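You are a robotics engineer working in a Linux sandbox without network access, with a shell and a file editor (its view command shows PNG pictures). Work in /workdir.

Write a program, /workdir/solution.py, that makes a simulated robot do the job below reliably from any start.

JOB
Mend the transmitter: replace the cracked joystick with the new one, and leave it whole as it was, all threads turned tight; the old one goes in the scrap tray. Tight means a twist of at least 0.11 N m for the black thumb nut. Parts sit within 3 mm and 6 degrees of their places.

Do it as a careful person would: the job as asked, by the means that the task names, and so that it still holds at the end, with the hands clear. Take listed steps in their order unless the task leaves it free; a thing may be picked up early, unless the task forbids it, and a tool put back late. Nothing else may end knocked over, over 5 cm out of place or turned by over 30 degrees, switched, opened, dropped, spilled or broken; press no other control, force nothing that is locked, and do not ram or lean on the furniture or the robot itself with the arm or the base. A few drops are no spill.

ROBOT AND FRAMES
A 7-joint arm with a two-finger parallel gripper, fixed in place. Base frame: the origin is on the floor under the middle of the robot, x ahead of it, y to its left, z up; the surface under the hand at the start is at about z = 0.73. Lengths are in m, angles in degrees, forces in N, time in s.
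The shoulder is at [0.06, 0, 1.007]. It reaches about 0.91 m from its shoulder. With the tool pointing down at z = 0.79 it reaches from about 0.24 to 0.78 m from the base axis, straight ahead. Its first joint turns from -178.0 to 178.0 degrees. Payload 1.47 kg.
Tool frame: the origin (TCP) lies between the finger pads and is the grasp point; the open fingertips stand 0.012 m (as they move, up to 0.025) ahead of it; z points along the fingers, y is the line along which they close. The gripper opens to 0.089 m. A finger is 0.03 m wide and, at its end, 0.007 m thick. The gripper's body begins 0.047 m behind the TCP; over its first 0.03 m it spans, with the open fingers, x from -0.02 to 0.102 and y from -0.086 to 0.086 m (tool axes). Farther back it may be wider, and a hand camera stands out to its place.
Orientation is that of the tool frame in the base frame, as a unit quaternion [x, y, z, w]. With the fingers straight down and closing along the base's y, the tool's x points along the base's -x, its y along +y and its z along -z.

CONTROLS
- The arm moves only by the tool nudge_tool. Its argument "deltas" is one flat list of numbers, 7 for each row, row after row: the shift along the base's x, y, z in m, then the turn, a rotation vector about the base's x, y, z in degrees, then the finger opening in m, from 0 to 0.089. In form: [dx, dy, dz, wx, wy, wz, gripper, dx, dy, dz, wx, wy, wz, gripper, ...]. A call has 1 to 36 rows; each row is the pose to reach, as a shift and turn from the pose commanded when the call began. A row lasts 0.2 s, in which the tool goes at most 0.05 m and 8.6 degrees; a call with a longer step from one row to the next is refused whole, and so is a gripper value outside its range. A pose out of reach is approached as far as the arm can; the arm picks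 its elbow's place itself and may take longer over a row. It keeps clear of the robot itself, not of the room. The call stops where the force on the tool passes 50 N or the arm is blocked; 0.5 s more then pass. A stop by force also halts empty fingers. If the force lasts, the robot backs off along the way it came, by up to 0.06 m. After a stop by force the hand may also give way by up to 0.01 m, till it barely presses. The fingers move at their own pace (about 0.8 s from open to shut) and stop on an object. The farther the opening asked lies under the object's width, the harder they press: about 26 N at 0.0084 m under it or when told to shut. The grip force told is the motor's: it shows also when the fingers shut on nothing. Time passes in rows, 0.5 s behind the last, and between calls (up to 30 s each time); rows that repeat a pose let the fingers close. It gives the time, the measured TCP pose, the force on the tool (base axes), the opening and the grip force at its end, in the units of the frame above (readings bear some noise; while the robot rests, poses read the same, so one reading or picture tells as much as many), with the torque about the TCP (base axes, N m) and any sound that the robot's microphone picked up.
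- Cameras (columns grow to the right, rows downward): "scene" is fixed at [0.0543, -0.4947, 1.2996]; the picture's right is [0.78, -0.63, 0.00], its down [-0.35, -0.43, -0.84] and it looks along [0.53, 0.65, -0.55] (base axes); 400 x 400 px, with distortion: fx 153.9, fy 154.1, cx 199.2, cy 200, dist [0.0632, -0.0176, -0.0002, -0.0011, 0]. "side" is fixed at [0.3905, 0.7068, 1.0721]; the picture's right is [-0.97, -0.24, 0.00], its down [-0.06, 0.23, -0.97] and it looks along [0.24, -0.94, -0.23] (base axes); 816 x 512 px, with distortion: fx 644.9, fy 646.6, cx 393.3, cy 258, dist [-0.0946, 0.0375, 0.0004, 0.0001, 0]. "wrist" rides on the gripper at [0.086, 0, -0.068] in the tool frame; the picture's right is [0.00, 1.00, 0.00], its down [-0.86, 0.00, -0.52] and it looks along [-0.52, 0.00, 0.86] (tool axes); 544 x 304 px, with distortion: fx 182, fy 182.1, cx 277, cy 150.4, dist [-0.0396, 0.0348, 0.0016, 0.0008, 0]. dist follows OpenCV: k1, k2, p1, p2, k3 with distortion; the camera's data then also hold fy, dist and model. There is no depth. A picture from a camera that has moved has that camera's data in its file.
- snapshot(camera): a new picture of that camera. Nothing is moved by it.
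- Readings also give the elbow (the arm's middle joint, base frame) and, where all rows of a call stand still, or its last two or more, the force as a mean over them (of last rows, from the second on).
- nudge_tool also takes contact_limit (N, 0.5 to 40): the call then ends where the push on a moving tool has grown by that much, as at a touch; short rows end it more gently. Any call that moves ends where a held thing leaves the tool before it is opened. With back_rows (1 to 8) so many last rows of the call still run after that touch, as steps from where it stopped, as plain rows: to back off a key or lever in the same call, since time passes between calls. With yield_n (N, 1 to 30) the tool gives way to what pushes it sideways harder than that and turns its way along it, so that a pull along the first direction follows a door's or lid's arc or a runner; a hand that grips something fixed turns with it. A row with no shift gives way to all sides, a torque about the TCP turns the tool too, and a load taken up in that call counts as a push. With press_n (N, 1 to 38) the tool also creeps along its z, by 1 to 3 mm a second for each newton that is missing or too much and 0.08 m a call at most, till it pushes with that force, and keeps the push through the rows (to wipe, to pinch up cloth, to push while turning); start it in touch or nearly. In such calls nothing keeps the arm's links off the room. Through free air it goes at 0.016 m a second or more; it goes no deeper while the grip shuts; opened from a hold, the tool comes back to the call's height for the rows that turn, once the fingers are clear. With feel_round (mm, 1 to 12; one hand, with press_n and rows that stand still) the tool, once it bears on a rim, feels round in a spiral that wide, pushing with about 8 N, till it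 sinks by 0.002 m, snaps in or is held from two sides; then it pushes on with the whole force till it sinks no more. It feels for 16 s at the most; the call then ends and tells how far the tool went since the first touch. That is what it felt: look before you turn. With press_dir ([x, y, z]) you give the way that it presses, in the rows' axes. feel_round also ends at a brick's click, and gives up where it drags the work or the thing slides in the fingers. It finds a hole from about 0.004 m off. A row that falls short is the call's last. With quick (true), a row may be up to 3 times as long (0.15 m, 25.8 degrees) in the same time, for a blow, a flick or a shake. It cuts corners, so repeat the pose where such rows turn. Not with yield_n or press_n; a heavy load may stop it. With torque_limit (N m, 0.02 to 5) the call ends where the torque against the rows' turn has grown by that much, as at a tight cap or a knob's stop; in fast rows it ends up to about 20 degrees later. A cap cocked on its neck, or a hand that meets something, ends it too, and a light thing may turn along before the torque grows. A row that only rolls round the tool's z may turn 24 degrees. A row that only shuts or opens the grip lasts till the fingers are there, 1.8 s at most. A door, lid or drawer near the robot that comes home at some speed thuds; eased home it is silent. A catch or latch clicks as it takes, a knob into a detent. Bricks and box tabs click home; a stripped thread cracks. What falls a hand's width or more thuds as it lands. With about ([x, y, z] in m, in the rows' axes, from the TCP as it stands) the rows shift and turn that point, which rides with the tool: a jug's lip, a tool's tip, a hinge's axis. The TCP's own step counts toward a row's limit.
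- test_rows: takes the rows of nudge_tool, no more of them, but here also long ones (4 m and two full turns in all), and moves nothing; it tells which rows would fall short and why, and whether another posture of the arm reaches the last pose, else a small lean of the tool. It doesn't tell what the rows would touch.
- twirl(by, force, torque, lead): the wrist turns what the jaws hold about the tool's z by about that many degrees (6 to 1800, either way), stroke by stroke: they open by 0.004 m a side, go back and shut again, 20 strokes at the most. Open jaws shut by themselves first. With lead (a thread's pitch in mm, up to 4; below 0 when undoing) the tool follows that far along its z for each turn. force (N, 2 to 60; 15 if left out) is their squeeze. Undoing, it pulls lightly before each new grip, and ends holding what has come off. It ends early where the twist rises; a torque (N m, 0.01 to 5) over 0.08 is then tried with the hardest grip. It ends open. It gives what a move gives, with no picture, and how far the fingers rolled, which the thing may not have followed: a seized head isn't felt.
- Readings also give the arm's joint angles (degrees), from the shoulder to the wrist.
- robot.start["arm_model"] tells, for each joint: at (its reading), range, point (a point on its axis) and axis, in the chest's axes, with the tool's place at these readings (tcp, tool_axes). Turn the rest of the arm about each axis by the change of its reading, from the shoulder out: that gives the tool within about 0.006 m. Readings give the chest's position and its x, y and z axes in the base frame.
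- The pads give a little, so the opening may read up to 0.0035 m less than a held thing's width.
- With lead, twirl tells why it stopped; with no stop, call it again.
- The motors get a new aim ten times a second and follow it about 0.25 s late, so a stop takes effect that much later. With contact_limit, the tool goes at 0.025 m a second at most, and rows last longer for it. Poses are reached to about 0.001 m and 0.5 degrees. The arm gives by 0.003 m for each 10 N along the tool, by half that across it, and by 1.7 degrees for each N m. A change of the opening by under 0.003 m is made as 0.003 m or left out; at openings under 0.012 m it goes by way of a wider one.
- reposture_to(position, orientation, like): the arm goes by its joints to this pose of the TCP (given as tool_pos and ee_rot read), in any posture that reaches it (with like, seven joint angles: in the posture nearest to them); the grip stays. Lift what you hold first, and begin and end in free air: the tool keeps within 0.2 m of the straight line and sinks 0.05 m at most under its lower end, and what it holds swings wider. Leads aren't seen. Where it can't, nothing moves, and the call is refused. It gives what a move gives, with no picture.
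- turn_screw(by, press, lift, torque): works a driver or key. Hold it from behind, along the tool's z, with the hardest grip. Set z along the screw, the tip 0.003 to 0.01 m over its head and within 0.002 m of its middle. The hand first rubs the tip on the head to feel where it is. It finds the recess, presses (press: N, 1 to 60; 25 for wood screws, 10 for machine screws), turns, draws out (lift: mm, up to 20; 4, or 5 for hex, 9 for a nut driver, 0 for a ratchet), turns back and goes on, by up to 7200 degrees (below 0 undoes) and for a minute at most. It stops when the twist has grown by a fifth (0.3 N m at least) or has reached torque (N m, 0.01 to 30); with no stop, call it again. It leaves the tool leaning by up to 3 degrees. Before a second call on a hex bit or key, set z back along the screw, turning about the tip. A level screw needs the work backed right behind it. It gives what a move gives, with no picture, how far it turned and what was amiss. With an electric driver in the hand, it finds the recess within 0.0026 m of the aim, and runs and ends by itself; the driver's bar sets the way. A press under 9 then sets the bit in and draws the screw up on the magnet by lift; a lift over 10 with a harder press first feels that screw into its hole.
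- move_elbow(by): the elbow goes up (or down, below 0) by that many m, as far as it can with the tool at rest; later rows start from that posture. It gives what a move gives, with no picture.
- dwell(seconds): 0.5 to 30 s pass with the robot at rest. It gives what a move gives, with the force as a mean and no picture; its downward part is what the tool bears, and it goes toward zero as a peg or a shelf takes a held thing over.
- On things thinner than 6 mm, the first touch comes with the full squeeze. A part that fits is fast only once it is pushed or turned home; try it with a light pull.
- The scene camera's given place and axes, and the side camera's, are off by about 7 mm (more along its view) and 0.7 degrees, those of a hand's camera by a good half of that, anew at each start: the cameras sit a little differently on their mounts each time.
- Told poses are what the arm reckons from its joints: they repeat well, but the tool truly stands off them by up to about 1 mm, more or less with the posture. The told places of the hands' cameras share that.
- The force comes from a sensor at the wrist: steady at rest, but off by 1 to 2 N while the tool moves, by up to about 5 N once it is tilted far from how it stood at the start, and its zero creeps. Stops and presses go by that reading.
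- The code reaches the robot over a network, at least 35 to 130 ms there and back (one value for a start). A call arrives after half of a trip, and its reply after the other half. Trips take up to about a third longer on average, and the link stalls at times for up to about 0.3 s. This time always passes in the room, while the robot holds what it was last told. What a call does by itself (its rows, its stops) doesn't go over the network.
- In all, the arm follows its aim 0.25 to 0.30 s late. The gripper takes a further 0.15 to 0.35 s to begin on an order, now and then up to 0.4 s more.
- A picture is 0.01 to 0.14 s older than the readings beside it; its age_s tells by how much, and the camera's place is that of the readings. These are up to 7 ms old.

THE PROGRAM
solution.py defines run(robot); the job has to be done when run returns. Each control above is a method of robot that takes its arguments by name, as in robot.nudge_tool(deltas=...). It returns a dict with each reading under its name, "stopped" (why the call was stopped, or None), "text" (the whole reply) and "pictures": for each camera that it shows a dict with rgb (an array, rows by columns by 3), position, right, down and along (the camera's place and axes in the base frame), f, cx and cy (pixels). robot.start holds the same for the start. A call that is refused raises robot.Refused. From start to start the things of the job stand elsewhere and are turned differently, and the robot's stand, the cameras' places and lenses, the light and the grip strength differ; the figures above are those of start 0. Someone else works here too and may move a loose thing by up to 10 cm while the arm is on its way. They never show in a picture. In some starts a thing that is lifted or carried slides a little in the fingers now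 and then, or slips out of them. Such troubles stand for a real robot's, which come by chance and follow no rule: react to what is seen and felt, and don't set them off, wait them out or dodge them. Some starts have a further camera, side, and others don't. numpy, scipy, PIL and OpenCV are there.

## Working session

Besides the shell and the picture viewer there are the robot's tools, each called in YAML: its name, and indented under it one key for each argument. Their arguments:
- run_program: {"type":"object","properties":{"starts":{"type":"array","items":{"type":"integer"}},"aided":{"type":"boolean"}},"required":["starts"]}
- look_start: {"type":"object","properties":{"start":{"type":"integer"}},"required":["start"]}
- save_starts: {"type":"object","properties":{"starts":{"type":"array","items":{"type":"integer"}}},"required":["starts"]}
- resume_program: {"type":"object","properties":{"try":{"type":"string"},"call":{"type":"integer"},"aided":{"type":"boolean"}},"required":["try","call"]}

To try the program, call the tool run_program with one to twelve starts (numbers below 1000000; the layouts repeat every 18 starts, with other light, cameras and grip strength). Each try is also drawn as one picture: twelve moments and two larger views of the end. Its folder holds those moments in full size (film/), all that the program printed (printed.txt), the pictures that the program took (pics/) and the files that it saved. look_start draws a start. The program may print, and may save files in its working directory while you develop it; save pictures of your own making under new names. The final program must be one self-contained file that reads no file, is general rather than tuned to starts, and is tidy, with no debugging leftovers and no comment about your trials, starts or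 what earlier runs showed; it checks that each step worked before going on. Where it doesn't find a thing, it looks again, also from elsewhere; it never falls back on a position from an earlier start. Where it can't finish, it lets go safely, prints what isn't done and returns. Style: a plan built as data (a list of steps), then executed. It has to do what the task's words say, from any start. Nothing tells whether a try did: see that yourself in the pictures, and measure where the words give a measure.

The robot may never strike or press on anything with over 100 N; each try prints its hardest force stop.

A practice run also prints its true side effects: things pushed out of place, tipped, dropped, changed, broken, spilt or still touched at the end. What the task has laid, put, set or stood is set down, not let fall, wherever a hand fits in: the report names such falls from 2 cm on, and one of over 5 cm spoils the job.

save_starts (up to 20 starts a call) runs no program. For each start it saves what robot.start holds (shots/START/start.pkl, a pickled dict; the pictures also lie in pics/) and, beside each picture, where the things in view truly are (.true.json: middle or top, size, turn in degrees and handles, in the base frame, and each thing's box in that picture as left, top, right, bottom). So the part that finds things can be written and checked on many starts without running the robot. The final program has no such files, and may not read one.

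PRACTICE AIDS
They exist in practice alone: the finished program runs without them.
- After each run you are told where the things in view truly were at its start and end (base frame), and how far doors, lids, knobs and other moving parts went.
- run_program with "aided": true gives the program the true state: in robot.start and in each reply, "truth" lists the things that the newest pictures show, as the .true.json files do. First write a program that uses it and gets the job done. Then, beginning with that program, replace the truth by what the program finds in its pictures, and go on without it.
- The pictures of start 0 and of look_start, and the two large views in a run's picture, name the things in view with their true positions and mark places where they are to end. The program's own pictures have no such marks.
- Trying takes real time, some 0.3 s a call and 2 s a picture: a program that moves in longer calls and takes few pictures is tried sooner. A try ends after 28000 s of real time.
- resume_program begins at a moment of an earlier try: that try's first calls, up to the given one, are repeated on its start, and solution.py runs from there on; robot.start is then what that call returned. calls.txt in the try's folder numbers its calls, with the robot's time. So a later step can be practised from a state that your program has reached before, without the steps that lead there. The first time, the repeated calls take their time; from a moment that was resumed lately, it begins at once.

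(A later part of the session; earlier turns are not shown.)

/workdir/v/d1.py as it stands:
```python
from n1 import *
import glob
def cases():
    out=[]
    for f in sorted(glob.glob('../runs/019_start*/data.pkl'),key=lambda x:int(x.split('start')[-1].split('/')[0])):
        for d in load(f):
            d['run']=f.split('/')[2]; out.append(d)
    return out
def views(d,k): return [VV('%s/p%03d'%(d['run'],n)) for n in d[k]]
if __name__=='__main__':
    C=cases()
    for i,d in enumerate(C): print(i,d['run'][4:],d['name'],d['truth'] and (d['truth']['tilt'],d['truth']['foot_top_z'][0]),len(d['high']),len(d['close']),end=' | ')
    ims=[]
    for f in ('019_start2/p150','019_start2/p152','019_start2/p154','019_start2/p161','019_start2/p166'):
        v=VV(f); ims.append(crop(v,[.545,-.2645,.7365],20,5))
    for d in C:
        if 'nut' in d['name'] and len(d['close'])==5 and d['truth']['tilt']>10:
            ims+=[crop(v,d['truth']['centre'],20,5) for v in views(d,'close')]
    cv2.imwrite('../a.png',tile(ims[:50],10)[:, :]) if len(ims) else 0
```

```bash
cd /workdir && sed -n 1,430p src/c_job.py
```

```text
# ---------------------------------------------------------------- the parts

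# How a kind of part looks.
Look = namedtuple("Look", [
    "outline",              # the edges that show from above when it stands upright
    "body", "marks",        # its silhouette, and the edges on its faces, any way up
    "colour", "colour_z",   # the mask for its patch of colour, and that patch's height in it
    "length", "breadth",    # the ranges for that patch's size, seen from above
    "filled",               # the mask that its silhouette fills
    "sure"])                # the least score that is believed when it lies any way up

# How a kind of part is handled.
Kind = namedtuple("Kind", [
    "look",
    "boxes",                # the boxes round it, bottom first: half sizes, underside and top
    "symmetry",             # the least turn about z that leaves it the same
    "width", "opening",     # its width in the jaws; the opening to come down round it in its seat
    "grip", "depth",        # the height of the point that is gripped; how far the fingertips pass it
    "room", "hover",        # free table round it when put aside; the lift that clears its seat
    "play"])                # the shifts and turns in the jaws that a picture can tell apart

NUT_KIND = Kind(
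    Look(NUT, NUT_BODY, NUT_MARKS, stands_out, 0.008, (0.013, 0.036), (0.010, 0.028), is_dark, 0.5),
    boxes=[((0.009, 0.009), 0, NUT_HEIGHT)], symmetry=30, width=0.0172, opening=0.0255,
    grip=0.0065, depth=0.004, room=0.045, hover=0.017, play=(0.004, 0.0005, 1e-5, 0.01, 0.01, 0.01))
PLATE_KIND = Kind(
    Look(PLATE, PLATE_BODY, PLATE_MARKS, is_orange, 0.009, (0.14, 0.22), (0.04, 0.085), is_orange, 0.65),
    boxes=[((0.0285, 0.088), 0, PLATE_THICKNESS), ((0.013, 0.0045), PLATE_THICKNESS, 0.031)],
    symmetry=180, width=0.0087, opening=0.021,
    grip=0.023, depth=0.0073, room=0.05, hover=0.029, play=(0.004, 0.0005, 0.004, 1, 8, 2))
NEW_KIND = Kind(
    Look(joystick_face(TEAL), joystick_body(BLACK, TEAL), joystick_face(TEAL),
         is_teal, 0.029, (0.025, 0.085), (0.02, 0.055), either(is_dark, is_teal), 0.4),
    boxes=[((0.023, 0.023), 0, 0.028), ((0.005, 0.005), 0.028, 0.056)], symmetry=90, width=0.046, opening=0.058,
    grip=0.020, depth=0.0022, room=0.07, hover=0.022, play=(0.004, 0.0005, 0.004, 1, 8, 2))
OLD_KIND = NEW_KIND._replace(look=Look(
    joystick_face(2 * LIGHT), joystick_body(TAN, TAN), joystick_face(2 * LIGHT),
    is_tan, 0.024, (0.035, 0.095), (0.035, 0.075), either(is_dark, is_tan), 0.42))

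# A way to hold a part: the tool's pose in the part's frame, the lean of the tool that has the
# part upright, and how much less welcome this is than the plain hold from above.
Hold = namedtuple("Hold", "tool pitch cost")
MOST_LEAN = 70
SPINS = [frame(turn=turn) for group in "OI" for turn in Rotation.create_group(group).as_rotvec(degrees=True)]


def blocks_of(kind, pose):
    return [Block(pose @ flat(z=low), half, high - low) for half, low, high in kind.boxes]


def tipped(kind, pose, lean):
    """Where a part is when it touches a pose's level, tipped as the tool is by that much more lean."""
    turned = pose @ frame(turn=(0, -lean, 0))
    return raised(turned, pose[2, 3] - carried(turned, kind.look.body.points)[:, 2].min())


def holds_of(kind):
    """The holds that keep the fingers off the part's foot, and off the table when it is stood up.

    The first is the plain one.
    """
    hand, holds = hand_points(kind.opening), []
    for pitch, offset, deeper in itertools.product(range(0, 200, 10), (0, 0.006, 0.0115, -0.006, -0.0115), (0, 0.008)):
        tool = pointing_down(kind.grip * UP, 0, pitch) @ flat(offset, 0, kind.depth + deeper - fingertip(kind.width))
        standing = tipped(kind, np.eye(4), min(pitch, MOST_LEAN) - pitch)
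        if (carried(standing @ tool, hand)[:, 2].min() > 0.0015
                and blocks_of(kind, np.eye(4))[0].distance(carried(tool, hand)).min() > 0.0015):
            cost = 3 + 0.01 * pitch + 0.05 * max(pitch - MOST_LEAN, 0) + 100 * abs(offset) - 50 * deeper
            holds.append(Hold(tool, pitch, cost if holds else 0))
    return holds


def recognise(views, look, seeds, guesses=()):
    """Fits a part that lies any way up, with its patch of colour near one of the seeds."""
    likely = likely_poses(views, look.body, look.filled, seeds, look.colour_z * UP)
    middle = frame(np.median(look.body.points, 0) * UP)
    fits = [fit(views, joined(look.body, look.marks), guess, (0.004,) * 3 + (12,) * 3, (7, 4, 3, 2, 2))
            for guess in [*guesses, *likely, *(likely[0] @ middle @ spin @ inverse(middle) for spin in SPINS)]]
    return max(fits, key=lambda found: (found.score - 0.35) * math.sqrt(found.samples))


class Part:
    def __init__(self, name, kind, seat, parking, seated=True):
        self.name, self.kind = name, kind
        self.seat = seat            # its place, in the transmitter's frame
        self.parking = parking      # where it is best put aside, in the same frame
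        self.seated = seated
        self.lost = False           # whether it has fallen since it was last seen
        self.pose = None            # where it was last seen or held
        self.holds = holds_of(kind)
        self.hold = self.holds[0]   # how it was last taken
        self.in_hand = None         # its pose in the tool's frame

    @property
    def upright(self):
        return tilt_of(self.pose) < 8

    @property
    def middle(self):
        return carried(self.pose, self.kind.look.colour_z * UP)

    def hand_on(self, pose):
        """The tool pose that has the part in the plain hold when it stands at a pose."""
        return pose @ self.holds[0].tool


# ---------------------------------------------------------------- the job

class Job:
    TRAVEL = 0.135          # TCP over the table: the empty hand clears all that stands there
    SEEN = 0.6              # the least score of a fit that is believed
    TIGHT = 0.11            # N m

    def __init__(self, robot):
        self.arm = Arm(robot)
        self.mount = np.eye(4)
        self.table = TABLE_GUESS
        self.case = self.tray = self.sound_seat = self.map = None
        self.overviews = []
        self.occupied = []          # places on the table that turned out not to be bare
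        self.failed = []            # tool poses of grasps that came to nothing
        self.taken = None
        self.parts = {part.name: part for part in (
            Part("left nut", NUT_KIND, flat(0, STUD_Y, PLATE_THICKNESS), (-0.15, 0.06)),
            Part("right nut", NUT_KIND, flat(0, -STUD_Y, PLATE_THICKNESS), (-0.15, -0.06)),
            Part("plate", PLATE_KIND, flat(), (-0.23, 0)),
            Part("old joystick", OLD_KIND, None, (-0.15, -0.16)),
            Part("new joystick", NEW_KIND, None, (-0.1, 0.19), seated=False))}

    @property
    def held(self):
        return self.taken if self.arm.held_width else None

    # ------------------------------------------------------------ what stands where

    def seat_pose(self, part, turn=0.0):
        return self.case @ part.seat @ flat(yaw=turn)

    def pose_of(self, part):
        return self.seat_pose(part) if part.seated else part.pose

    def case_block(self):
        return Block(self.case @ flat(-0.022, 0, -CASE_HEIGHT), (0.068, 0.093), CASE_HEIGHT)

    def tray_floor(self):
        return Block(self.tray, (0.055, 0.065), 0.003)

    def blocks(self, but=None):
        """Everything known on the table, as boxes."""
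        blocks = [self.case_block(), Block(self.case_block().pose, (0.074, 0.104), 0.024),
                  Block(self.case @ flat(0.06, 0, -0.025), (0.02, 0.006), 0.025)]
        blocks += [Block(self.case @ flat(0, y), (0.003, 0.003), STUD_HEIGHT) for y in (-STUD_Y, STUD_Y)]
        if self.sound_seat is not None:
            blocks += blocks_of(NEW_KIND, self.case @ self.sound_seat)
            blocks += [block for part in self.parts.values() if part is not but and not part.lost
                       and self.pose_of(part) is not None for block in blocks_of(part.kind, self.pose_of(part))]
        if self.tray is not None:
            blocks.append(self.tray_floor())
            for side in (-1, 1):
                blocks += [Block(self.tray @ flat(side * 0.053), (0.002, 0.065), 0.024),
                           Block(self.tray @ flat(0, side * 0.063), (0.055, 0.002), 0.024)]
        return blocks

    def surfaces(self):
        """The boxes on whose tops a loose part may lie, lowest first."""
        tops = [Block(flat(z=self.table), (2.0, 2.0), 0.0)]
        if self.tray is not None:
            tops.append(self.tray_floor())
        tops.append(self.case_block())
        if self.parts["plate"].seated:
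            tops.append(blocks_of(PLATE_KIND, self.case)[0])
        return tops

    def support(self, points):
        """The height of the surface under points."""
        return np.max([(top.pose[2, 3] + top.height) * (top.beside(points) == 0) for top in self.surfaces()], 0)

    def is_twin(self, part, points):
        """Which points lie where another part of the same kind is known to be."""
        twins = [self.pose_of(other) for other in self.parts.values()
                 if other is not part and other.kind is part.kind and not other.lost]
        if part.kind is NEW_KIND:
            twins.append(self.case @ self.sound_seat)
        return np.any([np.linalg.norm(points[..., :2] - twin[:2, 3], axis=-1) < 0.003 + part.kind.width / 2
                       for twin in twins], 0)

    # ------------------------------------------------------------ moving

    def rise(self):
        if self.arm.pose[2, 3] < self.table + self.TRAVEL - 0.003:
            self.arm.move(at_height(self.arm.aim, self.table + self.TRAVEL), 0.02)

    def carrying_height(self, goal):
        """The least height of the TCP at which the held part gets over all on its way to a goal."""
        part, start = self.held, self.arm.aim
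        load = np.vstack([block.points(0.008) for block in blocks_of(part.kind, part.in_hand)])
        way = [start] + self.arm.path(start, at_height(goal, start[2, 3]), 0.012)
        points = np.vstack([carried(at_height(tool, 0), np.vstack([load, hand_points(self.arm.gap)])) for tool in way])
        height, blocks = self.table + 0.066 - points[:, 2].min(), self.blocks(part)
        while height < self.table + 0.2 and self.map.clearance(points + height * UP, blocks) < 0.008:
            height += 0.004
        return height

    def travel(self, goal):
        """Goes up, across, and stops over a goal. A held part is carried low, so that it cannot fall far."""
        if self.held:
            height = self.carrying_height(goal)
            self.arm.move(at_height(self.arm.aim, max(height, self.arm.aim[2, 3])), 0.02)
            self.arm.move(at_height(goal, max(goal[2, 3], height)), 0.025)
        else:
            self.rise()
            self.arm.move(at_height(goal, max(goal[2, 3], self.table + self.TRAVEL)))

    def descend(self, goal):
        """Goes down where nothing should be in the way."""
        if self.arm.feel_to(goal) and self.arm.feel_to(goal):
            raise Trouble("the hand met something on its way down")

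    def lower(self, goal):
        """Lowers the held part till it rests; tells how far over the goal that is."""
        for _ in range(3):
            touched = self.arm.feel_to(raised(goal, -0.004), 0.001, 3.0)
            left = self.arm.pose[2, 3] - goal[2, 3]
            if not touched or left < 0.0015:
                break
        return left

    # ------------------------------------------------------------ looking

    def look(self):
        """A picture, in which a held part counts as part of the hand only if it is then hidden."""
        return self.arm.picture(self.mount)

    def hide_held(self, view):
        for block in blocks_of(self.held.kind, view.tool @ self.held.in_hand) if self.held else ():
            view.hide(block._replace(half=np.add(block.half, 0.002)).points())

    def overlook(self, angle):
        return pointing_down((*(SHOULDER + 0.56 * heading(angle))[:2], self.table + 0.32), angle, 20)

    def views_from_above(self, angle):
        views = []
        for turn in (-24, 0, 24):
            self.travel(self.overlook(angle + turn))
            views.append(self.look())
        return views

    def views_round(self, place, distance):
        """Pictures of a place from five sides, from no nearer than is safe."""
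        self.rise()
        self.arm.opening = Arm.WIDE_OPEN
        lean = lean_to_reach((*place[:2], self.table + self.TRAVEL), azimuth(place))
        axis = pointing_down(place, azimuth(place), 50 if lean is None else lean)
        blocks, hand = self.blocks(), hand_points(Arm.WIDE_OPEN)
        sweep = np.vstack([carried(axis @ flat(yaw=turn), hand) for turn in range(-144, 145, 12)])
        while distance < 0.2 and self.map.clearance(sweep - distance * axis[:3, 2], blocks) < 0.012:
            distance += 0.006
        way = 1 if self.arm.reply["joint angles"][6] > 0 else -1
        poses = [drawn_in(axis @ flat(z=-distance, yaw=way * turn), WRIST_REACH) for turn in (144, 72, 0, -72, -144)]
        self.travel(poses[0])
        self.descend(poses[0])
        views = []
        for pose in poses:
            self.arm.move(pose)
            views.append(self.look())
        return views

    def track(self, view):
        """Follows the transmitter, which has some play in its cradle."""
        self.hide_held(view)
        found = fit([view], CASE_AND_PLATE if self.parts["plate"].seated else CASE,
                    at_height(self.case, self.table + CASE_HEIGHT), (0.001, 0.001, 0.0004, 0.1, 0.1, 0.7))
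        if found.score > self.SEEN:
            self.case = levelled(found.pose)
        return found.score > self.SEEN

    def spot(self, part, view):
        """Seeks a loose part in a picture, where it was and then standing elsewhere; tells whether it is there."""
        kind, look = part.kind, part.kind.look
        if part.pose is not None and not part.upright:
            slack = (0.0015,) * 3 + (2,) * 3
            return fit([view], joined(look.body, look.marks), part.pose, slack).score > 0.6 * look.sure
        slack = (0.004, 0.004, 0.0003, 0.1, 0.1, 0.01 if kind is NUT_KIND else 12)

        def best(guesses, least):
            fits = [fit([view], look.outline, guess, slack) for guess in guesses]
            return best_of(found for found in fits if found.score > least and not self.is_twin(part, found.pose[:3, 3]))

        found = best([] if part.pose is None else [part.pose], 0.5)
        if found.score < self.SEEN:
            found = best_of([found, best(
                [at_height(patch, z) @ flat(yaw=turn)
                 for z in {top.pose[2, 3] + top.height for top in self.surfaces()}
                 for patch in blobs(view, look.colour, z + look.colour_z, look.length, look.breadth)
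                 if self.support(patch[:3, 3]) == z for turn in ((0, 30, 60) if kind.symmetry == 90 else (0,))],
                0.75 if kind is NUT_KIND else self.SEEN)])
        if found.pose is not None:
            part.pose = at_height(levelled(found.pose), found.pose[2, 3])
        return found.pose is not None

    def spot_tray(self, view):
        guesses = [at_height(patch, self.table) @ flat(yaw=turn) for turn in (0, 90)
                   for patch in blobs(view, is_red, self.table + 0.015, (0.10, 0.19), (0.07, 0.16))]
        found = best_of(fit([view], TRAY, guess, (0.008, 0.008, 0.001, 0.1, 0.1, 6), (9, 6, 4, 3, 2))
                        for guess in guesses + ([] if self.tray is None else [self.tray]))
        if found.score > self.SEEN:
            self.tray = at_height(levelled(found.pose), self.table)
        return found.score > self.SEEN

    def search(self, name, spot, last):
        """Looks for a thing from high over its last place, and then from elsewhere."""
        around = azimuth((self.case if last is None else last)[:3, 3])
        for turn in (0, 25, -25, 55, -55):
            self.travel(self.overlook(around + turn))
            if spot(self.look()):
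                return
        raise Trouble(f"the {name} is nowhere to be seen")

    def seeds(self, part, views, place, radius):
        """The points round a place, just over what lies there, that have a part's colour."""
        points = self.map.points[self.map.free & (np.linalg.norm(self.map.points - place, axis=-1) < radius)]
        points[:, 2] = self.support(points)
        rises = np.arange(0.005, 0.014 if part.kind is NUT_KIND else 0.06, 0.004)
        seeds = coloured(views, part.kind.look.colour, points[:, None] + rises[:, None] * UP)
        return seeds[~(self.is_twin(part, seeds) | np.zeros(len(seeds), bool))]

    def inspect(self, part):
        """Finds a part that may lie any way up: from round its last place, then from high above."""
        look, last = part.kind.look, part.middle
        part.lost = True
        for turn in (None, 0, 40, -40):
            if turn is None:
                views = self.views_round(np.array([*last[:2], self.table]), 0.15)
            else:
                views = self.views_from_above(azimuth(last) + turn)
            seeds = self.seeds(part, views, last, 0.2 if turn is None else 0.45)
            for _ in range(3):
                rough = recognise(views, look, seeds) if len(seeds) else best_of([])
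                if rough.score < 0.6 * look.sure:
                    break
                if self.confirm(part, rough.pose):
                    return
                seeds = seeds[np.linalg.norm(seeds - part.middle, axis=1) > 0.015]
        part.pose = frame(last)
        raise Trouble(f"the {part.name} is nowhere to be seen")

    def confirm(self, part, pose):
        """Looks closely at what may be a fallen part, and tells whether it is."""
        look = part.kind.look
        part.pose, part.lost = pose, False
        middle = part.middle
        part.lost = True
        views = self.views_round(middle, 0.025 + part.kind.boxes[-1][2])
        found = recognise(views, look, lattice(middle - 0.006, middle + 0.006, 0.003), [pose])
        if found.score < look.sure or self.is_twin(part, found.pose[:3, 3]):
            return False
        part.pose, part.lost = found.pose, False
        if part.upright:
            part.pose = levelled(part.pose)
        elif part.kind is NUT_KIND:
            part.pose = part.pose @ flat(yaw=math.degrees(math.atan2(part.pose[2, 1], part.pose[2, 0])))
        return True

    def locate(self, part):
        """Finds a loose part from where the hand is, or else from elsewhere."""
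        if part.lost or not self.spot(part, self.look()):
            self.inspect(part)

    def check_grip(self, view):
        """Measures how a part sits in the plain hold; tells whether it is seen there."""
        part = self.held
        outline, slack = part.kind.look.outline, part.kind.play
        guess = view.tool @ part.in_hand
        found = fit([view], outline, guess, slack)
        if found.score < 0.8:
            found = best_of([found] + [fit([view], outline, guess @ frame((x, 0, 0), (0, turn, 0)), slack)
                                       for x in (-0.008, -0.004, 0.004, 0.008) for turn in (-10, 0, 10)])
        if found.score > 0.5:
            part.pose, part.in_hand = found.pose, inverse(view.tool) @ found.pose
        return found.score > 0.5

    # ------------------------------------------------------------ taking

    def best_grasp(self, part):
        """How to take a loose part: the turn of its frame, and the hold."""
        options = []
        for turn, hold in itertools.product(range(0, 360, part.kind.symmetry), part.holds):
            tool = part.pose @ flat(yaw=turn) @ hold.tool
            lean, roll = 180 - tilt_of(tool), abs(wrapped(yaw_of(tool) - azimuth(tool[:3, 3])))
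            if lean < 55 and stretch(at_height(tool, self.table + self.TRAVEL)) < WRIST_REACH:
                tried = sum(shift < 0.01 and angle < 20 for shift, angle in (mismatch(tool, f) for f in self.failed))
                options.append((hold.cost + 0.05 * lean + 2.5 * (roll / 180) ** 2 + 3 * tried, turn, hold, tool))
        if not options:
            raise Trouble(f"the {part.name} is out of reach")
        blocks, hand = self.blocks(part), hand_points(part.kind.width + 0.014)

        def cost(option):
            tool = option[-1]
            near, drawn_back = (self.map.clearance(carried(tool @ flat(z=z), hand), blocks) for z in (0, -0.006))
            return option[0] + 20 * (near < 0.001) - 1000 * min(drawn_back, 0.007)

        return min(sorted(options, key=lambda option: option[0])[:300], key=cost)[1:3]

    def grasp_pose(self, part):
        """The tool pose for a loose part's hold, short of the wrist's limit; the jaws square the part up."""
        tool = part.pose @ part.hold.tool
        roll = wrapped(yaw_of(tool) - azimuth(tool[:3, 3]))
        pivot = frame(carried(part.pose, part.kind.grip * UP))
        return pivot @ flat(yaw=np.clip(roll, -166, 166) - roll) @ inverse(pivot) @ tool

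    def approach(self, part):
        """Brings the open fingers round a loose part; tells whether it stayed where it was seen."""
        back = 0.008 + part.kind.boxes[-1][2]
        self.travel(self.grasp_pose(part) @ flat(z=-back))
        if not part.upright:
            self.descend(self.grasp_pose(part) @ flat(z=-back))
        for distance, tolerance in ((back, 0.008), (0.0, 0.008), (None, 0.004))[0 if part.upright else 1:]:
            before = part.pose
            if not self.spot(part, self.look()):
                part.lost = True
            shift, angle = mismatch(before, part.pose)
            if part.lost or shift > tolerance or angle > 12:
                return False
            if distance is not None:
                self.descend(self.grasp_pose(part) @ flat(z=-distance))
        return True

    def take_loose(self, part):
```

```bash
cd /workdir && sed -n 430,840p src/c_job.py
```

```text
    def take_loose(self, part):
        for _ in range(6):
            if part.lost:
                self.inspect(part)
            turn, part.hold = self.best_grasp(part)
            part.pose = part.pose @ flat(yaw=turn)
            self.failed.append(self.grasp_pose(part))
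            self.rise()
            self.arm.opening = part.kind.width + 0.014
            if self.approach(part):
                self.close_on(part)
                self.failed.clear()
                return
        raise Trouble(f"the {part.name} could not be taken")

    def close_on(self, part):
        self.taken, part.in_hand = part, inverse(part.hold.tool)
        self.arm.grip(part.kind.width)

    def let_go(self):
        part = self.held
        part.pose = self.arm.pose @ part.in_hand
        self.arm.jaws(part.kind.opening)
        self.taken = None

    def lift(self, by, force):
        """Draws the part that was just gripped up and free; lets it be if it sticks."""
        part, start = self.held, self.arm.aim
        seated, part.seated = part.seated, False
        if not self.arm.feel_to(raised(start, by), 0.002, force):
            return True
        self.arm.feel_to(start, 0.001)
        self.let_go()
        part.seated, part.lost = seated, not seated
        return False

    def hover_over_seat(self, part, turn=0.0):
        """Brings the open hand down round a part that sits on the transmitter."""
        self.rise()
        self.arm.opening = part.kind.opening
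        self.travel(part.hand_on(self.seat_pose(part, turn)))
        if not self.track(self.look()):
            raise Trouble("the transmitter is not seen where it was")
        part.pose, part.hold = self.seat_pose(part, turn), part.holds[0]
        goal = raised(part.hand_on(part.pose), 0.0015 * (part.kind is NUT_KIND))
        self.arm.move(at_height(goal, self.table + 0.118))
        self.descend(goal)

    def turn_for(self, nut, way):
        """The hand's turn at a stud that leaves the wrist room for strokes this way round."""
        return wrapped(azimuth(self.seat_pose(nut)[:3, 3]) - 25 * way - yaw_of(self.case))

    def recentre(self, nut, turn):
        """Puts the open jaws back on the stud's axis."""
        goal = raised(nut.hand_on(self.seat_pose(nut, turn)), 0.0015)
        self.arm.move(at_height(goal, np.clip(self.arm.pose[2, 3], goal[2, 3], goal[2, 3] + 0.004)))

    def unscrew(self, nut):
        turn = self.turn_for(nut, 1)
        self.hover_over_seat(nut, turn)
        for force in (30, 30, 30, 60, 60):
            self.arm.twirl(by=-900, force=force, lead=-THREAD_PITCH)
            if self.arm.grips(nut.kind.width):
                self.close_on(nut)
                if self.lift(0.012, 6.0):
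                    return
            self.recentre(nut, turn)
        raise Trouble(f"the {nut.name} does not come off")

    def take(self, part):
        """Takes a part off the transmitter, or from wherever it lies."""
        if self.held is part:
            return
        if part.seated and part.kind is NUT_KIND:
            return self.unscrew(part)
        if part.seated:
            self.hover_over_seat(part)
            self.close_on(part)
        else:
            self.take_loose(part)
        if not self.lift(part.kind.hover, 12.0):
            raise Trouble(f"the {part.name} sticks")

    def take_plainly(self, part):
        """Takes a part in the plain hold; one that lies awkwardly is stood up on the table first."""
        for _ in range(5):
            self.take(part)
            if part.hold is part.holds[0] and self.check_grip(self.look()):
                return
            self.park()
        raise Trouble(f"the {part.name} could not be stood up")

    # ------------------------------------------------------------ setting down

    def free_place(self, part):
        """An upright pose on the bare table where a part can be put from its hold, and taken again."""
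        kind, lean = part.kind, min(part.hold.pitch, MOST_LEAN)
        blocks, hand = self.blocks(part) + self.occupied, hand_points(kind.width + 0.014)
        points = self.map.points[(self.map.radius > 0.32 + 0.0022 * lean) & (self.map.radius < 0.63)][::3]
        points[:, 2] = self.table
        half = kind.boxes[0][0]
        for share in (-1, -0.5, 0, 0.5, 1):
            along = points + share * (half[1] - half[0]) * self.case[:3, 1]
            room = np.min([self.map.room[self.map.cells(along)]] + [block.distance(along) for block in blocks], 0)
            points = points[room > kind.room]
        wish = carried(self.case, (*part.parking, 0))
        for point in points[np.argsort(np.linalg.norm(points - wish, axis=1))]:
            pose = flat(*point, azimuth(point) if lean else yaw_of(self.case))
            tool = tipped(kind, pose, lean - part.hold.pitch) @ part.hold.tool
            if self.map.clearance(carried(raised(tool, 0.008), hand), blocks) > 0.008:
                return pose
        raise Trouble(f"there is no room for the {part.name}")

    def is_bare(self, view, block):
        rgb, seen = view.colours(grid_of(block.pose, np.add(block.half, 0.015), 0.003))
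        return seen.sum() < 20 or table_colour(rgb[seen], np.median(rgb[seen], 0)).mean() > 0.95

    def set_down(self, pose, lean):
        """Sets the held part down at a pose under the hand, with the tool at a lean, and looks how it stands."""
        part = self.held
        goal = tipped(part.kind, pose, lean - part.hold.pitch) @ inverse(part.in_hand)
        self.descend(raised(goal, 0.012))
        if self.lower(goal) > 0.008:
            self.occupied.append(blocks_of(part.kind, pose)[0])
            raise Trouble(f"the {part.name} came to rest on something")
        self.let_go()
        part.pose, part.lost = pose, part.lost or abs(lean - part.hold.pitch) > 30
        self.travel(part.hand_on(pose) @ frame(turn=(0, min(lean, 30), 0)))
        self.locate(part)

    def park(self):
        """Puts the held part on the table, as near to upright as the hand can lean."""
        part = self.held
        lean = min(part.hold.pitch, MOST_LEAN)
        for _ in range(4):
            pose = self.free_place(part)
            self.travel(tipped(part.kind, pose, lean - part.hold.pitch) @ inverse(part.in_hand))
            view = self.look()
            part.lost = part.hold is part.holds[0] and not self.check_grip(view)
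            self.hide_held(view)
            place = blocks_of(part.kind, pose)[0]
            if self.is_bare(view, place):
                break
            self.occupied.append(place)
        self.set_down(pose, lean)

    def place_in_tray(self):
        """A pose on the tray's floor, square with its walls, and the lean that it takes to reach it."""
        outward = azimuth(self.tray[:3, 3])
        pose = flat(*self.tray[:2, 3], self.table + 0.003, outward + wrapped(yaw_of(self.tray) - outward, 90))
        pose = pose @ flat(-np.clip(np.linalg.norm(pose[:2, 3] - SHOULDER[:2]) - 0.66, 0, 0.02))
        lean = lean_to_reach((*pose[:2, 3], self.table + self.TRAVEL), yaw_of(pose))
        if lean is None:
            raise Trouble("the tray is out of reach")
        return pose, lean

    # ------------------------------------------------------------ fitting

    def seating_goal(self, part, turn, first):
        """Looks, and gives the tool pose that puts the held part in its seat."""
        view = self.look()
        seen = self.check_grip(view)
        self.track(view)
        seat = self.seat_pose(part, turn)
        goal = seat @ inverse(part.in_hand)
        shift, angle = mismatch(goal, part.hand_on(seat))
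        if not seen or shift > 0.007 or angle > 6 or part.kind is NUT_KIND and mismatch(first, part.in_hand)[0] > 0.0009:
            raise Trouble(f"the {part.name} slid in the fingers")
        return goal

    def insert(self, part, turn=0.0, rest=0.0):
        """Lowers the held part into its seat, where it should come to rest that much over it."""
        first, hover = part.in_hand, part.kind.hover
        self.travel(self.seat_pose(part, turn) @ inverse(first))
        self.descend(raised(self.seating_goal(part, turn, first), hover))
        for _ in range(4):
            goal = raised(self.seating_goal(part, turn, first), rest)
            self.arm.move(raised(goal, hover - rest - 0.002))
            if self.lower(goal) > 0.0028:
                self.arm.feel_round()
            off = self.arm.pose[:3, 3] - goal[:3, 3]
            if abs(off[2]) < 0.0028 and np.linalg.norm(off[:2]) < 0.004:
                return
            self.arm.move(at_height(self.arm.aim, goal[2, 3] + hover - rest), 0.005)
        raise Trouble(f"the {part.name} does not go into its seat")

    def height_of_nut(self, nut):
        """How far a nut on its stud stands over its seat, as seen from the hand."""
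        view = self.look()
        self.track(view)
        found = best_of(fit([view], NUT_RIM, raised(self.seat_pose(nut), z), (0.0002, 0.0002, 0.003, 0.01, 0.01, 0.01))
                        for z in (0.0, 0.003, 0.006))
        if found.score < 0.5:
            raise Trouble(f"the {nut.name} is not seen on its stud")
        return found.pose[2, 3] - self.seat_pose(nut)[2, 3]

    # ------------------------------------------------------------ the steps

    def find_transmitter(self):
        self.arm.jaws(Arm.WIDE_OPEN)
        first, top = azimuth(self.arm.pose[:3, 3]), self.table + CASE_HEIGHT
        self.arm.unfold_to(self.overlook(first))
        for turn in (0, 35, -35, 70, -70):
            self.arm.move(self.overlook(first + turn))
            view, look = self.look(), PLATE_KIND.look
            found = best_of(
                fit([view], CASE_AND_PLATE, at_height(patch, top) @ flat(yaw=end), (0.005, 0.005, 0.004, 0.3, 0.3, 3))
                for patch in blobs(view, is_orange, top + PLATE_THICKNESS, look.length, look.breadth)
                for end in (0, 180))
            if found.score > 0.75:
                self.case = at_height(levelled(found.pose), top)
                return
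        raise Trouble("the transmitter is nowhere to be seen")

    def survey(self):
        self.overviews = self.views_from_above(azimuth(self.case[:3, 3]))
        self.map = TableMap(self.overviews, self.table)

    def feel_table(self):
        goal = self.free_place(self.parts["left nut"]) @ pointing_down((0, 0, 0), 0)
        self.arm.opening = 0.02
        self.travel(goal)
        self.arm.move(raised(goal, 0.09))
        for step in (0.002, 0.0005):
            if not self.arm.feel_to(goal, step, 3.0):
                raise Trouble("the table was not felt")
            level = self.arm.pose[2, 3] - fingertip(self.arm.gap)
            self.arm.move(raised(self.arm.aim, 0.003))
        if abs(level - TABLE_GUESS) > 0.015:
            self.occupied.append(Block(levelled(goal), (0.02, 0.02), 0.02))
            raise Trouble("what was felt is not the table")
        self.table = level
        self.case = at_height(self.case, level + CASE_HEIGHT)

    def calibrate(self):
        self.rise()
        self.arm.opening = Arm.WIDE_OPEN
        views = []
        for x, y, yaw in ((-0.04, 0.08, 0), (-0.02, -0.02, 90), (0, 0, 135),
                          (-0.04, -0.08, 0), (-0.02, 0.02, -90), (0, 0, -135)):
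            self.travel(self.case @ pointing_down((x, y, self.TRAVEL - CASE_HEIGHT), yaw))
            views.append(self.look())
        found = fit(views, CASE_AND_PLATE, self.case, (0.01, 0.01, 1e-5, 0.05, 0.05, 3),
                    (14, 12, 9, 6, 4, 3, 2, 2), (0.005,) * 3 + (0.3,) * 3)
        if found.score < 0.8:
            raise Trouble("the pictures of the transmitter do not agree")
        self.case, self.mount = levelled(found.pose), found.mount
        for view in views + self.overviews:
            view.mount = self.mount
        self.pick_cracked(views)

    def pick_cracked(self, views):
        """The cracked joystick is the one whose ring lacks the colour of a sound one."""
        def soundness(side):
            ring = carried(self.case, circle((0, side * POCKET_Y, 0.0128), 0.016, TEAL).points)[None]
            return np.mean([is_teal(view.colours(ring)[0]).mean() for view in views])

        side = min((LEFT, RIGHT), key=soundness)
        self.sound_seat = flat(0, -side * POCKET_Y, -POCKET_DEPTH)
        for name in ("old joystick", "new joystick"):
            self.parts[name].seat = flat(0, side * POCKET_Y, -POCKET_DEPTH, 90 * side)

    def find_spares(self):
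        new = self.parts["new joystick"]
        if not any(self.spot(new, view) for view in reversed(self.overviews)):
            self.search(new.name, lambda view: self.spot(new, view), None)
        if not any(self.spot_tray(view) for view in self.overviews):
            self.search("tray", self.spot_tray, None)
        self.map = TableMap(self.overviews, self.table, self.blocks())

    def put_aside(self, name):
        part = self.parts[name]
        if part.lost:
            self.inspect(part)
        if (part.seated or not part.upright or part.pose[2, 3] > self.table + 0.002
                or self.case_block().beside(part.middle) < 0.04):
            self.take(part)
            self.park()

    def scrap(self, name):
        part = self.parts[name]
        self.take_plainly(part)
        for _ in range(4):
            pose, lean = self.place_in_tray()
            self.travel(tipped(part.kind, pose, lean) @ inverse(part.in_hand))
            view, before = self.look(), self.tray
            part.lost = not self.check_grip(view)
            self.hide_held(view)
            if not self.spot_tray(view):
                self.search("tray", self.spot_tray, self.tray)
            elif mismatch(before, self.tray)[0] < 0.01:
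                break
        else:
            raise Trouble("the tray is not where it was seen")
        self.set_down(*self.place_in_tray())
        if not self.is_scrapped(part):
            raise Trouble(f"the {name} is not in the tray")

    def is_scrapped(self, part):
        return part.middle[2] < self.table + 0.035 and Block(self.tray, (0.035, 0.045), 0).beside(part.middle) == 0

    def fit_part(self, name):
        part = self.parts[name]
        self.travel(part.hand_on(self.seat_pose(part)))
        self.track(self.look())
        self.take_plainly(part)
        self.insert(part)
        self.let_go()
        self.rise()
        view = self.look()
        self.track(view)
        found = fit([view], part.kind.look.outline, self.seat_pose(part), (0.002, 0.002, 0.002, 2, 2, 3))
        shift, angle = mismatch(found.pose, self.seat_pose(part))
        part.seated = found.score > self.SEEN and shift < 0.002 and angle < 3
        if not part.seated:
            part.lost = True
            raise Trouble(f"the {name} does not sit in its place")

    def screw_on(self, name):
        nut = self.parts[name]
        turn = self.turn_for(nut, -1)
        if nut.seated:
            self.hover_over_seat(nut, turn)
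        else:
            self.take_plainly(nut)
            self.insert(nut, turn, rest=0.005)
            nut.seated, self.taken = True, None
        for _ in range(5):
            reply = self.arm.twirl(by=900, force=15, lead=THREAD_PITCH, torque=0.15)
            self.recentre(nut, turn)
            if "twist" in (reply["stopped"] or ""):
                break
        self.rise()
        if self.height_of_nut(nut) > 0.002:
            raise Trouble(f"the {name} has not run down")

    def tighten(self, name):
        """Turns the nut on until the fingers ride over its corners, and reads the twist."""
        nut = self.parts[name]
        self.hover_over_seat(nut, self.turn_for(nut, -1))
        zero = self.arm.twist
        self.arm.jaws(0.0)
        twists = [self.arm.roll(4) - zero for _ in range(28)]
        self.arm.jaws(nut.kind.opening)
        self.rise()
        twist = np.convolve(twists, np.ones(3) / 3, "valid").max()
        print(f"the {name} holds against {twist:.2f} N m")
        if twist < 1.15 * self.TIGHT:
            raise Trouble(f"the {name} is not tight")

    def withdraw(self):
        self.rise()
        self.arm.opening = Arm.WIDE_OPEN
        self.arm.move(self.overlook(azimuth(self.case[:3, 3])))

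    def recover(self):
        """Leaves the hand empty and high, with whatever it held set down on the table."""
        if self.held:
            self.park()
        elif self.taken:
            part, self.taken = self.taken, None
            part.pose, part.lost = self.arm.pose @ part.in_hand, not part.seated
        self.arm.jaws(min(max(self.arm.opening, self.arm.gap + 0.008), Arm.WIDE_OPEN))
        self.rise()


PLAN = [
    ("find the transmitter", Job.find_transmitter),
    ("map the table", Job.survey),
    ("feel the table's height", Job.feel_table),
    ("calibrate the camera and tell the cracked joystick", Job.calibrate),
    ("find the new joystick and the tray", Job.find_spares),
    ("take the left nut off", Job.put_aside, "left nut"),
    ("take the right nut off", Job.put_aside, "right nut"),
    ("take the face plate off", Job.put_aside, "plate"),
    ("put the cracked joystick in the tray", Job.scrap, "old joystick"),
    ("fit the new joystick", Job.fit_part, "new joystick"),
    ("put the face plate back", Job.fit_part, "plate"),
    ("screw the left nut on", Job.screw_on, "left nut"),
    ("screw the right nut on", Job.screw_on, "right nut"),
    ("tighten the left nut", Job.tighten, "left nut"),
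    ("tighten the right nut", Job.tighten, "right nut"),
    ("take the hand away", Job.withdraw),
]
ATTEMPTS = 7


def attempt(robot, action, *arguments):
    """Runs an action, and tells whether it went through."""
    try:
        action(*arguments)
    except (Trouble, robot.Refused) as trouble:
        print("trouble:", trouble)
        return False
    return True


def run(robot):
    job = Job(robot)
    for index, (title, action, *arguments) in enumerate(PLAN):
        for _ in range(ATTEMPTS):
            if attempt(robot, action, job, *arguments):
                break
            any(attempt(robot, job.recover) for _ in range(3))
        else:
            print("not done:", "; ".join(step[0] for step in PLAN[index:]))
            return
    print("done: the transmitter is mended")
```

```bash
cd /workdir && cat v/d5.py v/cmp.sh v/sum.py v/show.sh dev/x1.py; ls runs | tail -30
```

```text
from d1 import *
import time
def mkjob(d,V):
    j=Job.__new__(Job); j.mount=V[0].mount; j.table=V[0].d['table']; j.case=V[0].d['case']; j.tray=d['tray']; j.occupied=[]; j.failed=[]; j.taken=None
    j.parts={n:Part(n,{'left nut':NUT_KIND,'right nut':NUT_KIND,'plate':PLATE_KIND,'old joystick':OLD_KIND,'new joystick':NEW_KIND}[n],p[2],(-.15,0),p[1]) for n,p in d['parts'].items()}
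    for n,p in d['parts'].items(): j.parts[n].pose=p[0]
    j.sound_seat=flat(0,-j.parts['old joystick'].seat[1,3],-POCKET_DEPTH)
    ov=[View(x['pic'],x['gap'],j.mount) for x in map(load,sorted(glob.glob('../runs/%s/p0*.pkl'%d['run']))[1:4])]
    j.map=TableMap(ov,j.table,j.blocks()); return j
if __name__=='__main__':
    C=cases(); which=sys.argv[1]
    for i,d in enumerate(C):
        V=views(d,which); j=mkjob(d,V); part=j.parts[d['name']]; look=part.kind.look; h=part.kind.boxes[-1][2]
        tr=d['truth']; c=np.array(tr['centre']); t0=time.time()
        seeds=lattice(c-.006,c+.006,.003)+(0,0,look.colour_z-h/2 if tr['tilt']<60 else 0) if which=='close' else j.seeds(part,V,d['hand'][:3,3],.2)
        if not len(seeds): print(i,'none'); continue
        f=recognise(V,look,seeds); e=(carried(f.pose,(0,0,h/2))-c)*1e3; g=''
        if which=='close':
            part.pose=f.pose
            if part.upright: part.pose=levelled(part.pose)
            elif part.kind is NUT_KIND: part.pose = part.pose @ flat(yaw=math.degrees(math.atan2(part.pose[2, 1], part.pose[2, 0])))
            t1=time.time()
            try:
                turn,hold=j.best_grasp(part); tool=part.pose@flat(yaw=turn)@hold.tool; part.hold=hold
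                o=carried(inverse(hold.tool),part.kind.grip*UP)
                g='G p%d x%.0f d%.0f lean%.0f roll%.0f clr%.1f %.0fs'%(hold.pitch,o[0]*1e3,(fingertip(part.kind.width)-o[2])*1e3,180-tilt_of(tool),wrapped(yaw_of(tool)-azimuth(tool[:3,3])),1e3*j.map.clearance(carried(tool,hand_points(part.kind.width+.014)),j.blocks(part)),time.time()-t1)
                t1=time.time(); p=j.free_place(part); g+=' r%.2f %.0fs'%(np.linalg.norm(p[:2,3]-SHOULDER[:2]),time.time()-t1)
            except Trouble as t: g+=str(t)
        print(i,d['name'][:9],'x','fit %.2f alt 0'%f.score,'err',np.round(e,1),'tilt %.0f/%d'%(tilt_of(f.pose),tr['tilt']),'%.0fs'%(time.time()-t0),g)
paste -d'|' /tmp/close.txt /tmp/high.txt | python3 -c "
import sys,re
for l in sys.stdin:
    o=[]
    for h in l.strip().split('|'):
        m=re.search(r'fit (\S+) alt (\S+) err \[(.*)\] tilt (\d+)/(\d+) (\S+)',h)
        if not m: o.append('NONE'); continue
        e=sum(float(x)**2 for x in m[3].split())**.5
        o.append('%s/%s e%.0f %s/%s%s'%(m[1],m[2],e,m[4],m[5],' BAD' if e>3 or abs(int(m[4])-int(m[5]))>10 else ''))
    print(' '.join(l.split()[:3])[:12],' | '.join(o))
"
import sys,re,glob
for d in sorted(glob.glob('/workdir/runs/%s_start*'%sys.argv[1]),key=lambda x:int(x.split('start')[-1])):
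    L=open(d+'/log.txt').read().split('\n')
    print('##',d.split('/')[-1],[l[4:70] for l in L if 'mount (' in l][-1:])
    print('  lower',[l.split()[1] for l in L if l.startswith('    lower')],'h',[l.split("'")[1] for l in L if 'height_of' in l])
    print('  twirl',[re.search(r'\] (-?[\d.]+) (STOP.{0,14})?',l[l.index(' j ['):]).group(0)[2:].replace('STOP it has come','off').replace('STOP the twist at','T').replace('.0 ','') for l in L if ' twirl ' in l])
    J=[eval(l[l.index(' j [')+3:l.index(']',l.index(' j ['))+1]) for l in L if ' j [' in l]
    print('  max|j3|',max(abs(j[2]) for j in J),'min j6',min(j[5] for j in J),'min j4',min(j[3] for j in J),'max j4',max(j[3] for j in J),'sounds',[l.split()[0]+l[l.rindex(']')+1:][-70:] for l in L if 'sound' in l or 'heard' in l][:5])
#!/bin/sh
# show.sh run from to [keep-regex]
awk -v a=$2 -v b=$3 '$1 ~ /^[0-9]+$/ {n=$1} n>=a && n<=b' /workdir/runs/$1/log.txt | python3 -c "
import sys,re
keep='${4:-nut}'
for l in sys.stdin:
    l=l.rstrip()
    if ' snap ' in l:
        l=l.split()[0]+' snap '+' '.join(m.group(0) for m in re.finditer(r'\S+\[[^]]*\] y-?\d+ t\d+',l) if re.search(keep,m.group(0).split('[')[0]))
    l=re.sub(r' j \[[^]]*\]','',l); l=re.sub(r'stopped in row (\d+): the force on the tool changed.*',r'row \1',l); l=l.replace(\"{'contact_limit': \",'{').replace('np.float64','')
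    print(l[:170])
"

# ======== experiment: tumble parts and picture them ========
_rng = np.random.default_rng(int(_time.time() * 1e3) % 2 ** 31)
_NAME = {'left nut': 'black thumb nut', 'right nut': 'black thumb nut', 'plate': 'orange face plate', 'old joystick': 'cracked joystick', 'new joystick': 'new joystick'}
_DATA = []
def _true(job, part, near):
    c = [t for t in _S['truth'] if t['name'] == _NAME[part.name]]
    return min(c, key=lambda t: np.linalg.norm(np.array(t['centre'][:2]) - near[:2])) if c else None
def _ring(job, place, back, z, turns):
    ns = []
    for turn in turns:
        yaw = azimuth(place) + turn
        p = (*(place + back * heading(yaw))[:2], z)
        lean = lean_to_reach(p, yaw)
        if lean is None or lean > 20: continue
        job.arm.move(pointing_down(p, yaw, lean)); job.look(); ns.append(_S['n'])
    return ns
def _drop(job, name, where):
    part = job.parts[name]
    job.take(part)
    a = _rng.uniform(0, 360)
    if where == 'seat':
        r = _rng.uniform(0.002, 0.006 if part.kind is NUT_KIND else 0.022)
        goal = flat(*r * heading(a)) @ job.seat_pose(part, _rng.uniform(-6, 6)) @ inverse(part.in_hand)
        job.travel(goal)
    elif where == 'edge':
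        e = [(-0.09, _rng.uniform(-.07, .07)), (_rng.uniform(-.07, .02), 0.093), (_rng.uniform(-.07, .02), -0.093)][_rng.integers(3)]
        goal = job.case @ flat(e[0] + _rng.uniform(-.006, .006), e[1] + _rng.uniform(-.006, .006), 0, _rng.uniform(-60, 60)) @ inverse(part.in_hand)
        job.travel(goal)
    else:
        pose = job.free_place(part)
        goal = pointing_down((*pose[:2, 3], job.table + .1), azimuth(pose[:3, 3]) + _rng.uniform(-40, 40), _rng.uniform(45, 62))
        job.travel(goal); job.arm.move(goal)
    hand = job.arm.pose.copy()
    job.arm.jaws(0.07); job.taken = None
    job.rise(); job.arm.opening = 0.089
    high = _ring(job, hand[:3, 3], 0.05, job.table + job.TRAVEL + .01, (-120, 0, 120))
    t = _true(job, part, hand[:3, 3]); close = []
    _b.print(name, where, t and (np.round((np.array(t['centre']) - hand[:3, 3]) * 1e3), t['tilt'], t['foot_top_z']))
    if t:
        c = np.array(t['centre']); job.arm.opening = 0.02
        part.pose = flat(*c[:2], t['foot_top_z'][0], t['yaw'])
        onc = job.case_blocks()[0].distance(c) < 0.03
        z = max(t['foot_top_z'][1] + 0.04, job.table + (0.117 if onc else 0.06))
        job.travel(pointing_down((*c[:2], z), azimuth(c) + 120, 0))
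        close = _ring(job, c, 0.02, z, (144, 72, 0, -72, -144))
    _DATA.append(dict(name=name, where=where, hand=hand, high=high, close=close, truth=t, tray=job.tray, parts={n: (p.pose, p.seated, p.seat) for n, p in job.parts.items()}))
    _pickle.dump(_DATA, open('data.pkl', 'wb'))
    job.rise()
def _d(name, *where): return ('drop', _step('drop ' + name, _drop), name, str(_rng.choice(where)))
_k = _rng.integers(3)
if _k == 0: PLAN = PLAN[:5] + [_d('left nut', 'seat'), _d('right nut', 'seat'), _d('new joystick', 'edge', 'lean')]
elif _k == 1: PLAN = PLAN[:8] + [_d('old joystick', 'seat', 'edge'), _d('new joystick', 'seat', 'edge'), _d('left nut', 'edge'), _d('right nut', 'lean'), _d('plate', 'edge', 'lean')]
else: PLAN = PLAN[:7] + [_d('plate', 'seat'), _d('left nut', 'edge'), _d('right nut', 'lean'), _d('new joystick', 'edge', 'lean')]
ATTEMPTS = 2
014_start2
014_start9
015_start9
016_start2
017_start1
017_start10
017_start11
017_start12
017_start13
017_start14
017_start3
017_start4
017_start5
017_start6
017_start7
017_start8
018_start3
019_start0
019_start1
019_start10
019_start15
019_start16
019_start17
019_start2
019_start4
019_start5
019_start6
019_start7
019_start9
020_start0
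```

```bash
cd /workdir && diff <(sed -n '/def put_aside/,/^PLAN/p' src_v1/c_job.py) <(sed -n '/def put_aside/,/^PLAN/p' src/c_job.py) | head -120
```

```text
3,8c3,8
<         if not part.seated:
<             self.locate(part)
<             if self.case_blocks()[0].distance(part.pose[:3, 3]) > 0.02:
<                 return
<         self.take(part)
<         self.park()
---
>         if part.lost:
>             self.inspect(part)
>         if (part.seated or not part.upright or part.pose[2, 3] > self.table + 0.002
>                 or self.case_block().beside(part.middle) < 0.04):
>             self.take(part)
>             self.park()
12c12
<         self.take(part)
---
>         self.take_plainly(part)
15c15
<             self.travel(part.hand_on(pose) @ frame(turn=(0, lean, 0)))
---
>             self.travel(tipped(part.kind, pose, lean) @ inverse(part.in_hand))
17,18c17,18
<             self.check_grip(view)
<             view.hide(part.block().corners())
---
>             part.lost = not self.check_grip(view)
>             self.hide_held(view)
25,30c25,26
<         pose, lean = self.place_in_tray()
<         tipped = raised(pose, 0.023 * math.sin(math.radians(lean))) @ frame(turn=(0, -lean, 0))
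<         self.set_down(tipped)
<         self.rise()
<         self.locate(part)
<         if Block(self.tray, (0.035, 0.045), 0).distance(part.pose[:3, 3]) > 0:
---
>         self.set_down(*self.place_in_tray())
>         if not self.is_scrapped(part):
33,41c29,30
<     def place_in_tray(self):
<         """A pose on the tray's floor, square with its walls, and the lean that it takes to reach it."""
<         outward = azimuth(self.tray[:3, 3])
<         pose = flat(*self.tray[:2, 3], self.table + 0.003, outward + wrapped(yaw_of(self.tray) - outward, 90))
<         pose = pose @ flat(-np.clip(np.linalg.norm(pose[:2, 3] - SHOULDER[:2]) - 0.66, 0, 0.02))
<         lean = lean_to_reach((*pose[:2, 3], self.table + self.TRAVEL), yaw_of(pose))
<         if lean is None:
<             raise Trouble("the tray is out of reach")
<         return pose, lean
---
>     def is_scrapped(self, part):
>         return part.middle[2] < self.table + 0.035 and Block(self.tray, (0.035, 0.045), 0).beside(part.middle) == 0
47,50c36
<         self.take(part)
<         if tilt_of(self.arm.pose) > 1.5:
<             self.park()
<             self.take(part)
---
>         self.take_plainly(part)
56c42
<         found = fit([view], part.kind.outline, self.seat_pose(part), (0.002, 0.002, 0.002, 2, 2, 3))
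---
>         found = fit([view], part.kind.look.outline, self.seat_pose(part), (0.002, 0.002, 0.002, 2, 2, 3))
58c44,46
<         if found.score < self.SEEN or shift > 0.002 or angle > 3:
---
>         part.seated = found.score > self.SEEN and shift < 0.002 and angle < 3
>         if not part.seated:
>             part.lost = True
60d47
<         part.seated = True
68c55
<             self.take(nut)
---
>             self.take_plainly(nut)
104c91,92
<             self.taken.pose, self.taken = self.arm.pose @ self.taken.in_hand, None
---
>             part, self.taken = self.taken, None
>             part.pose, part.lost = self.arm.pose @ part.in_hand, not part.seated
```

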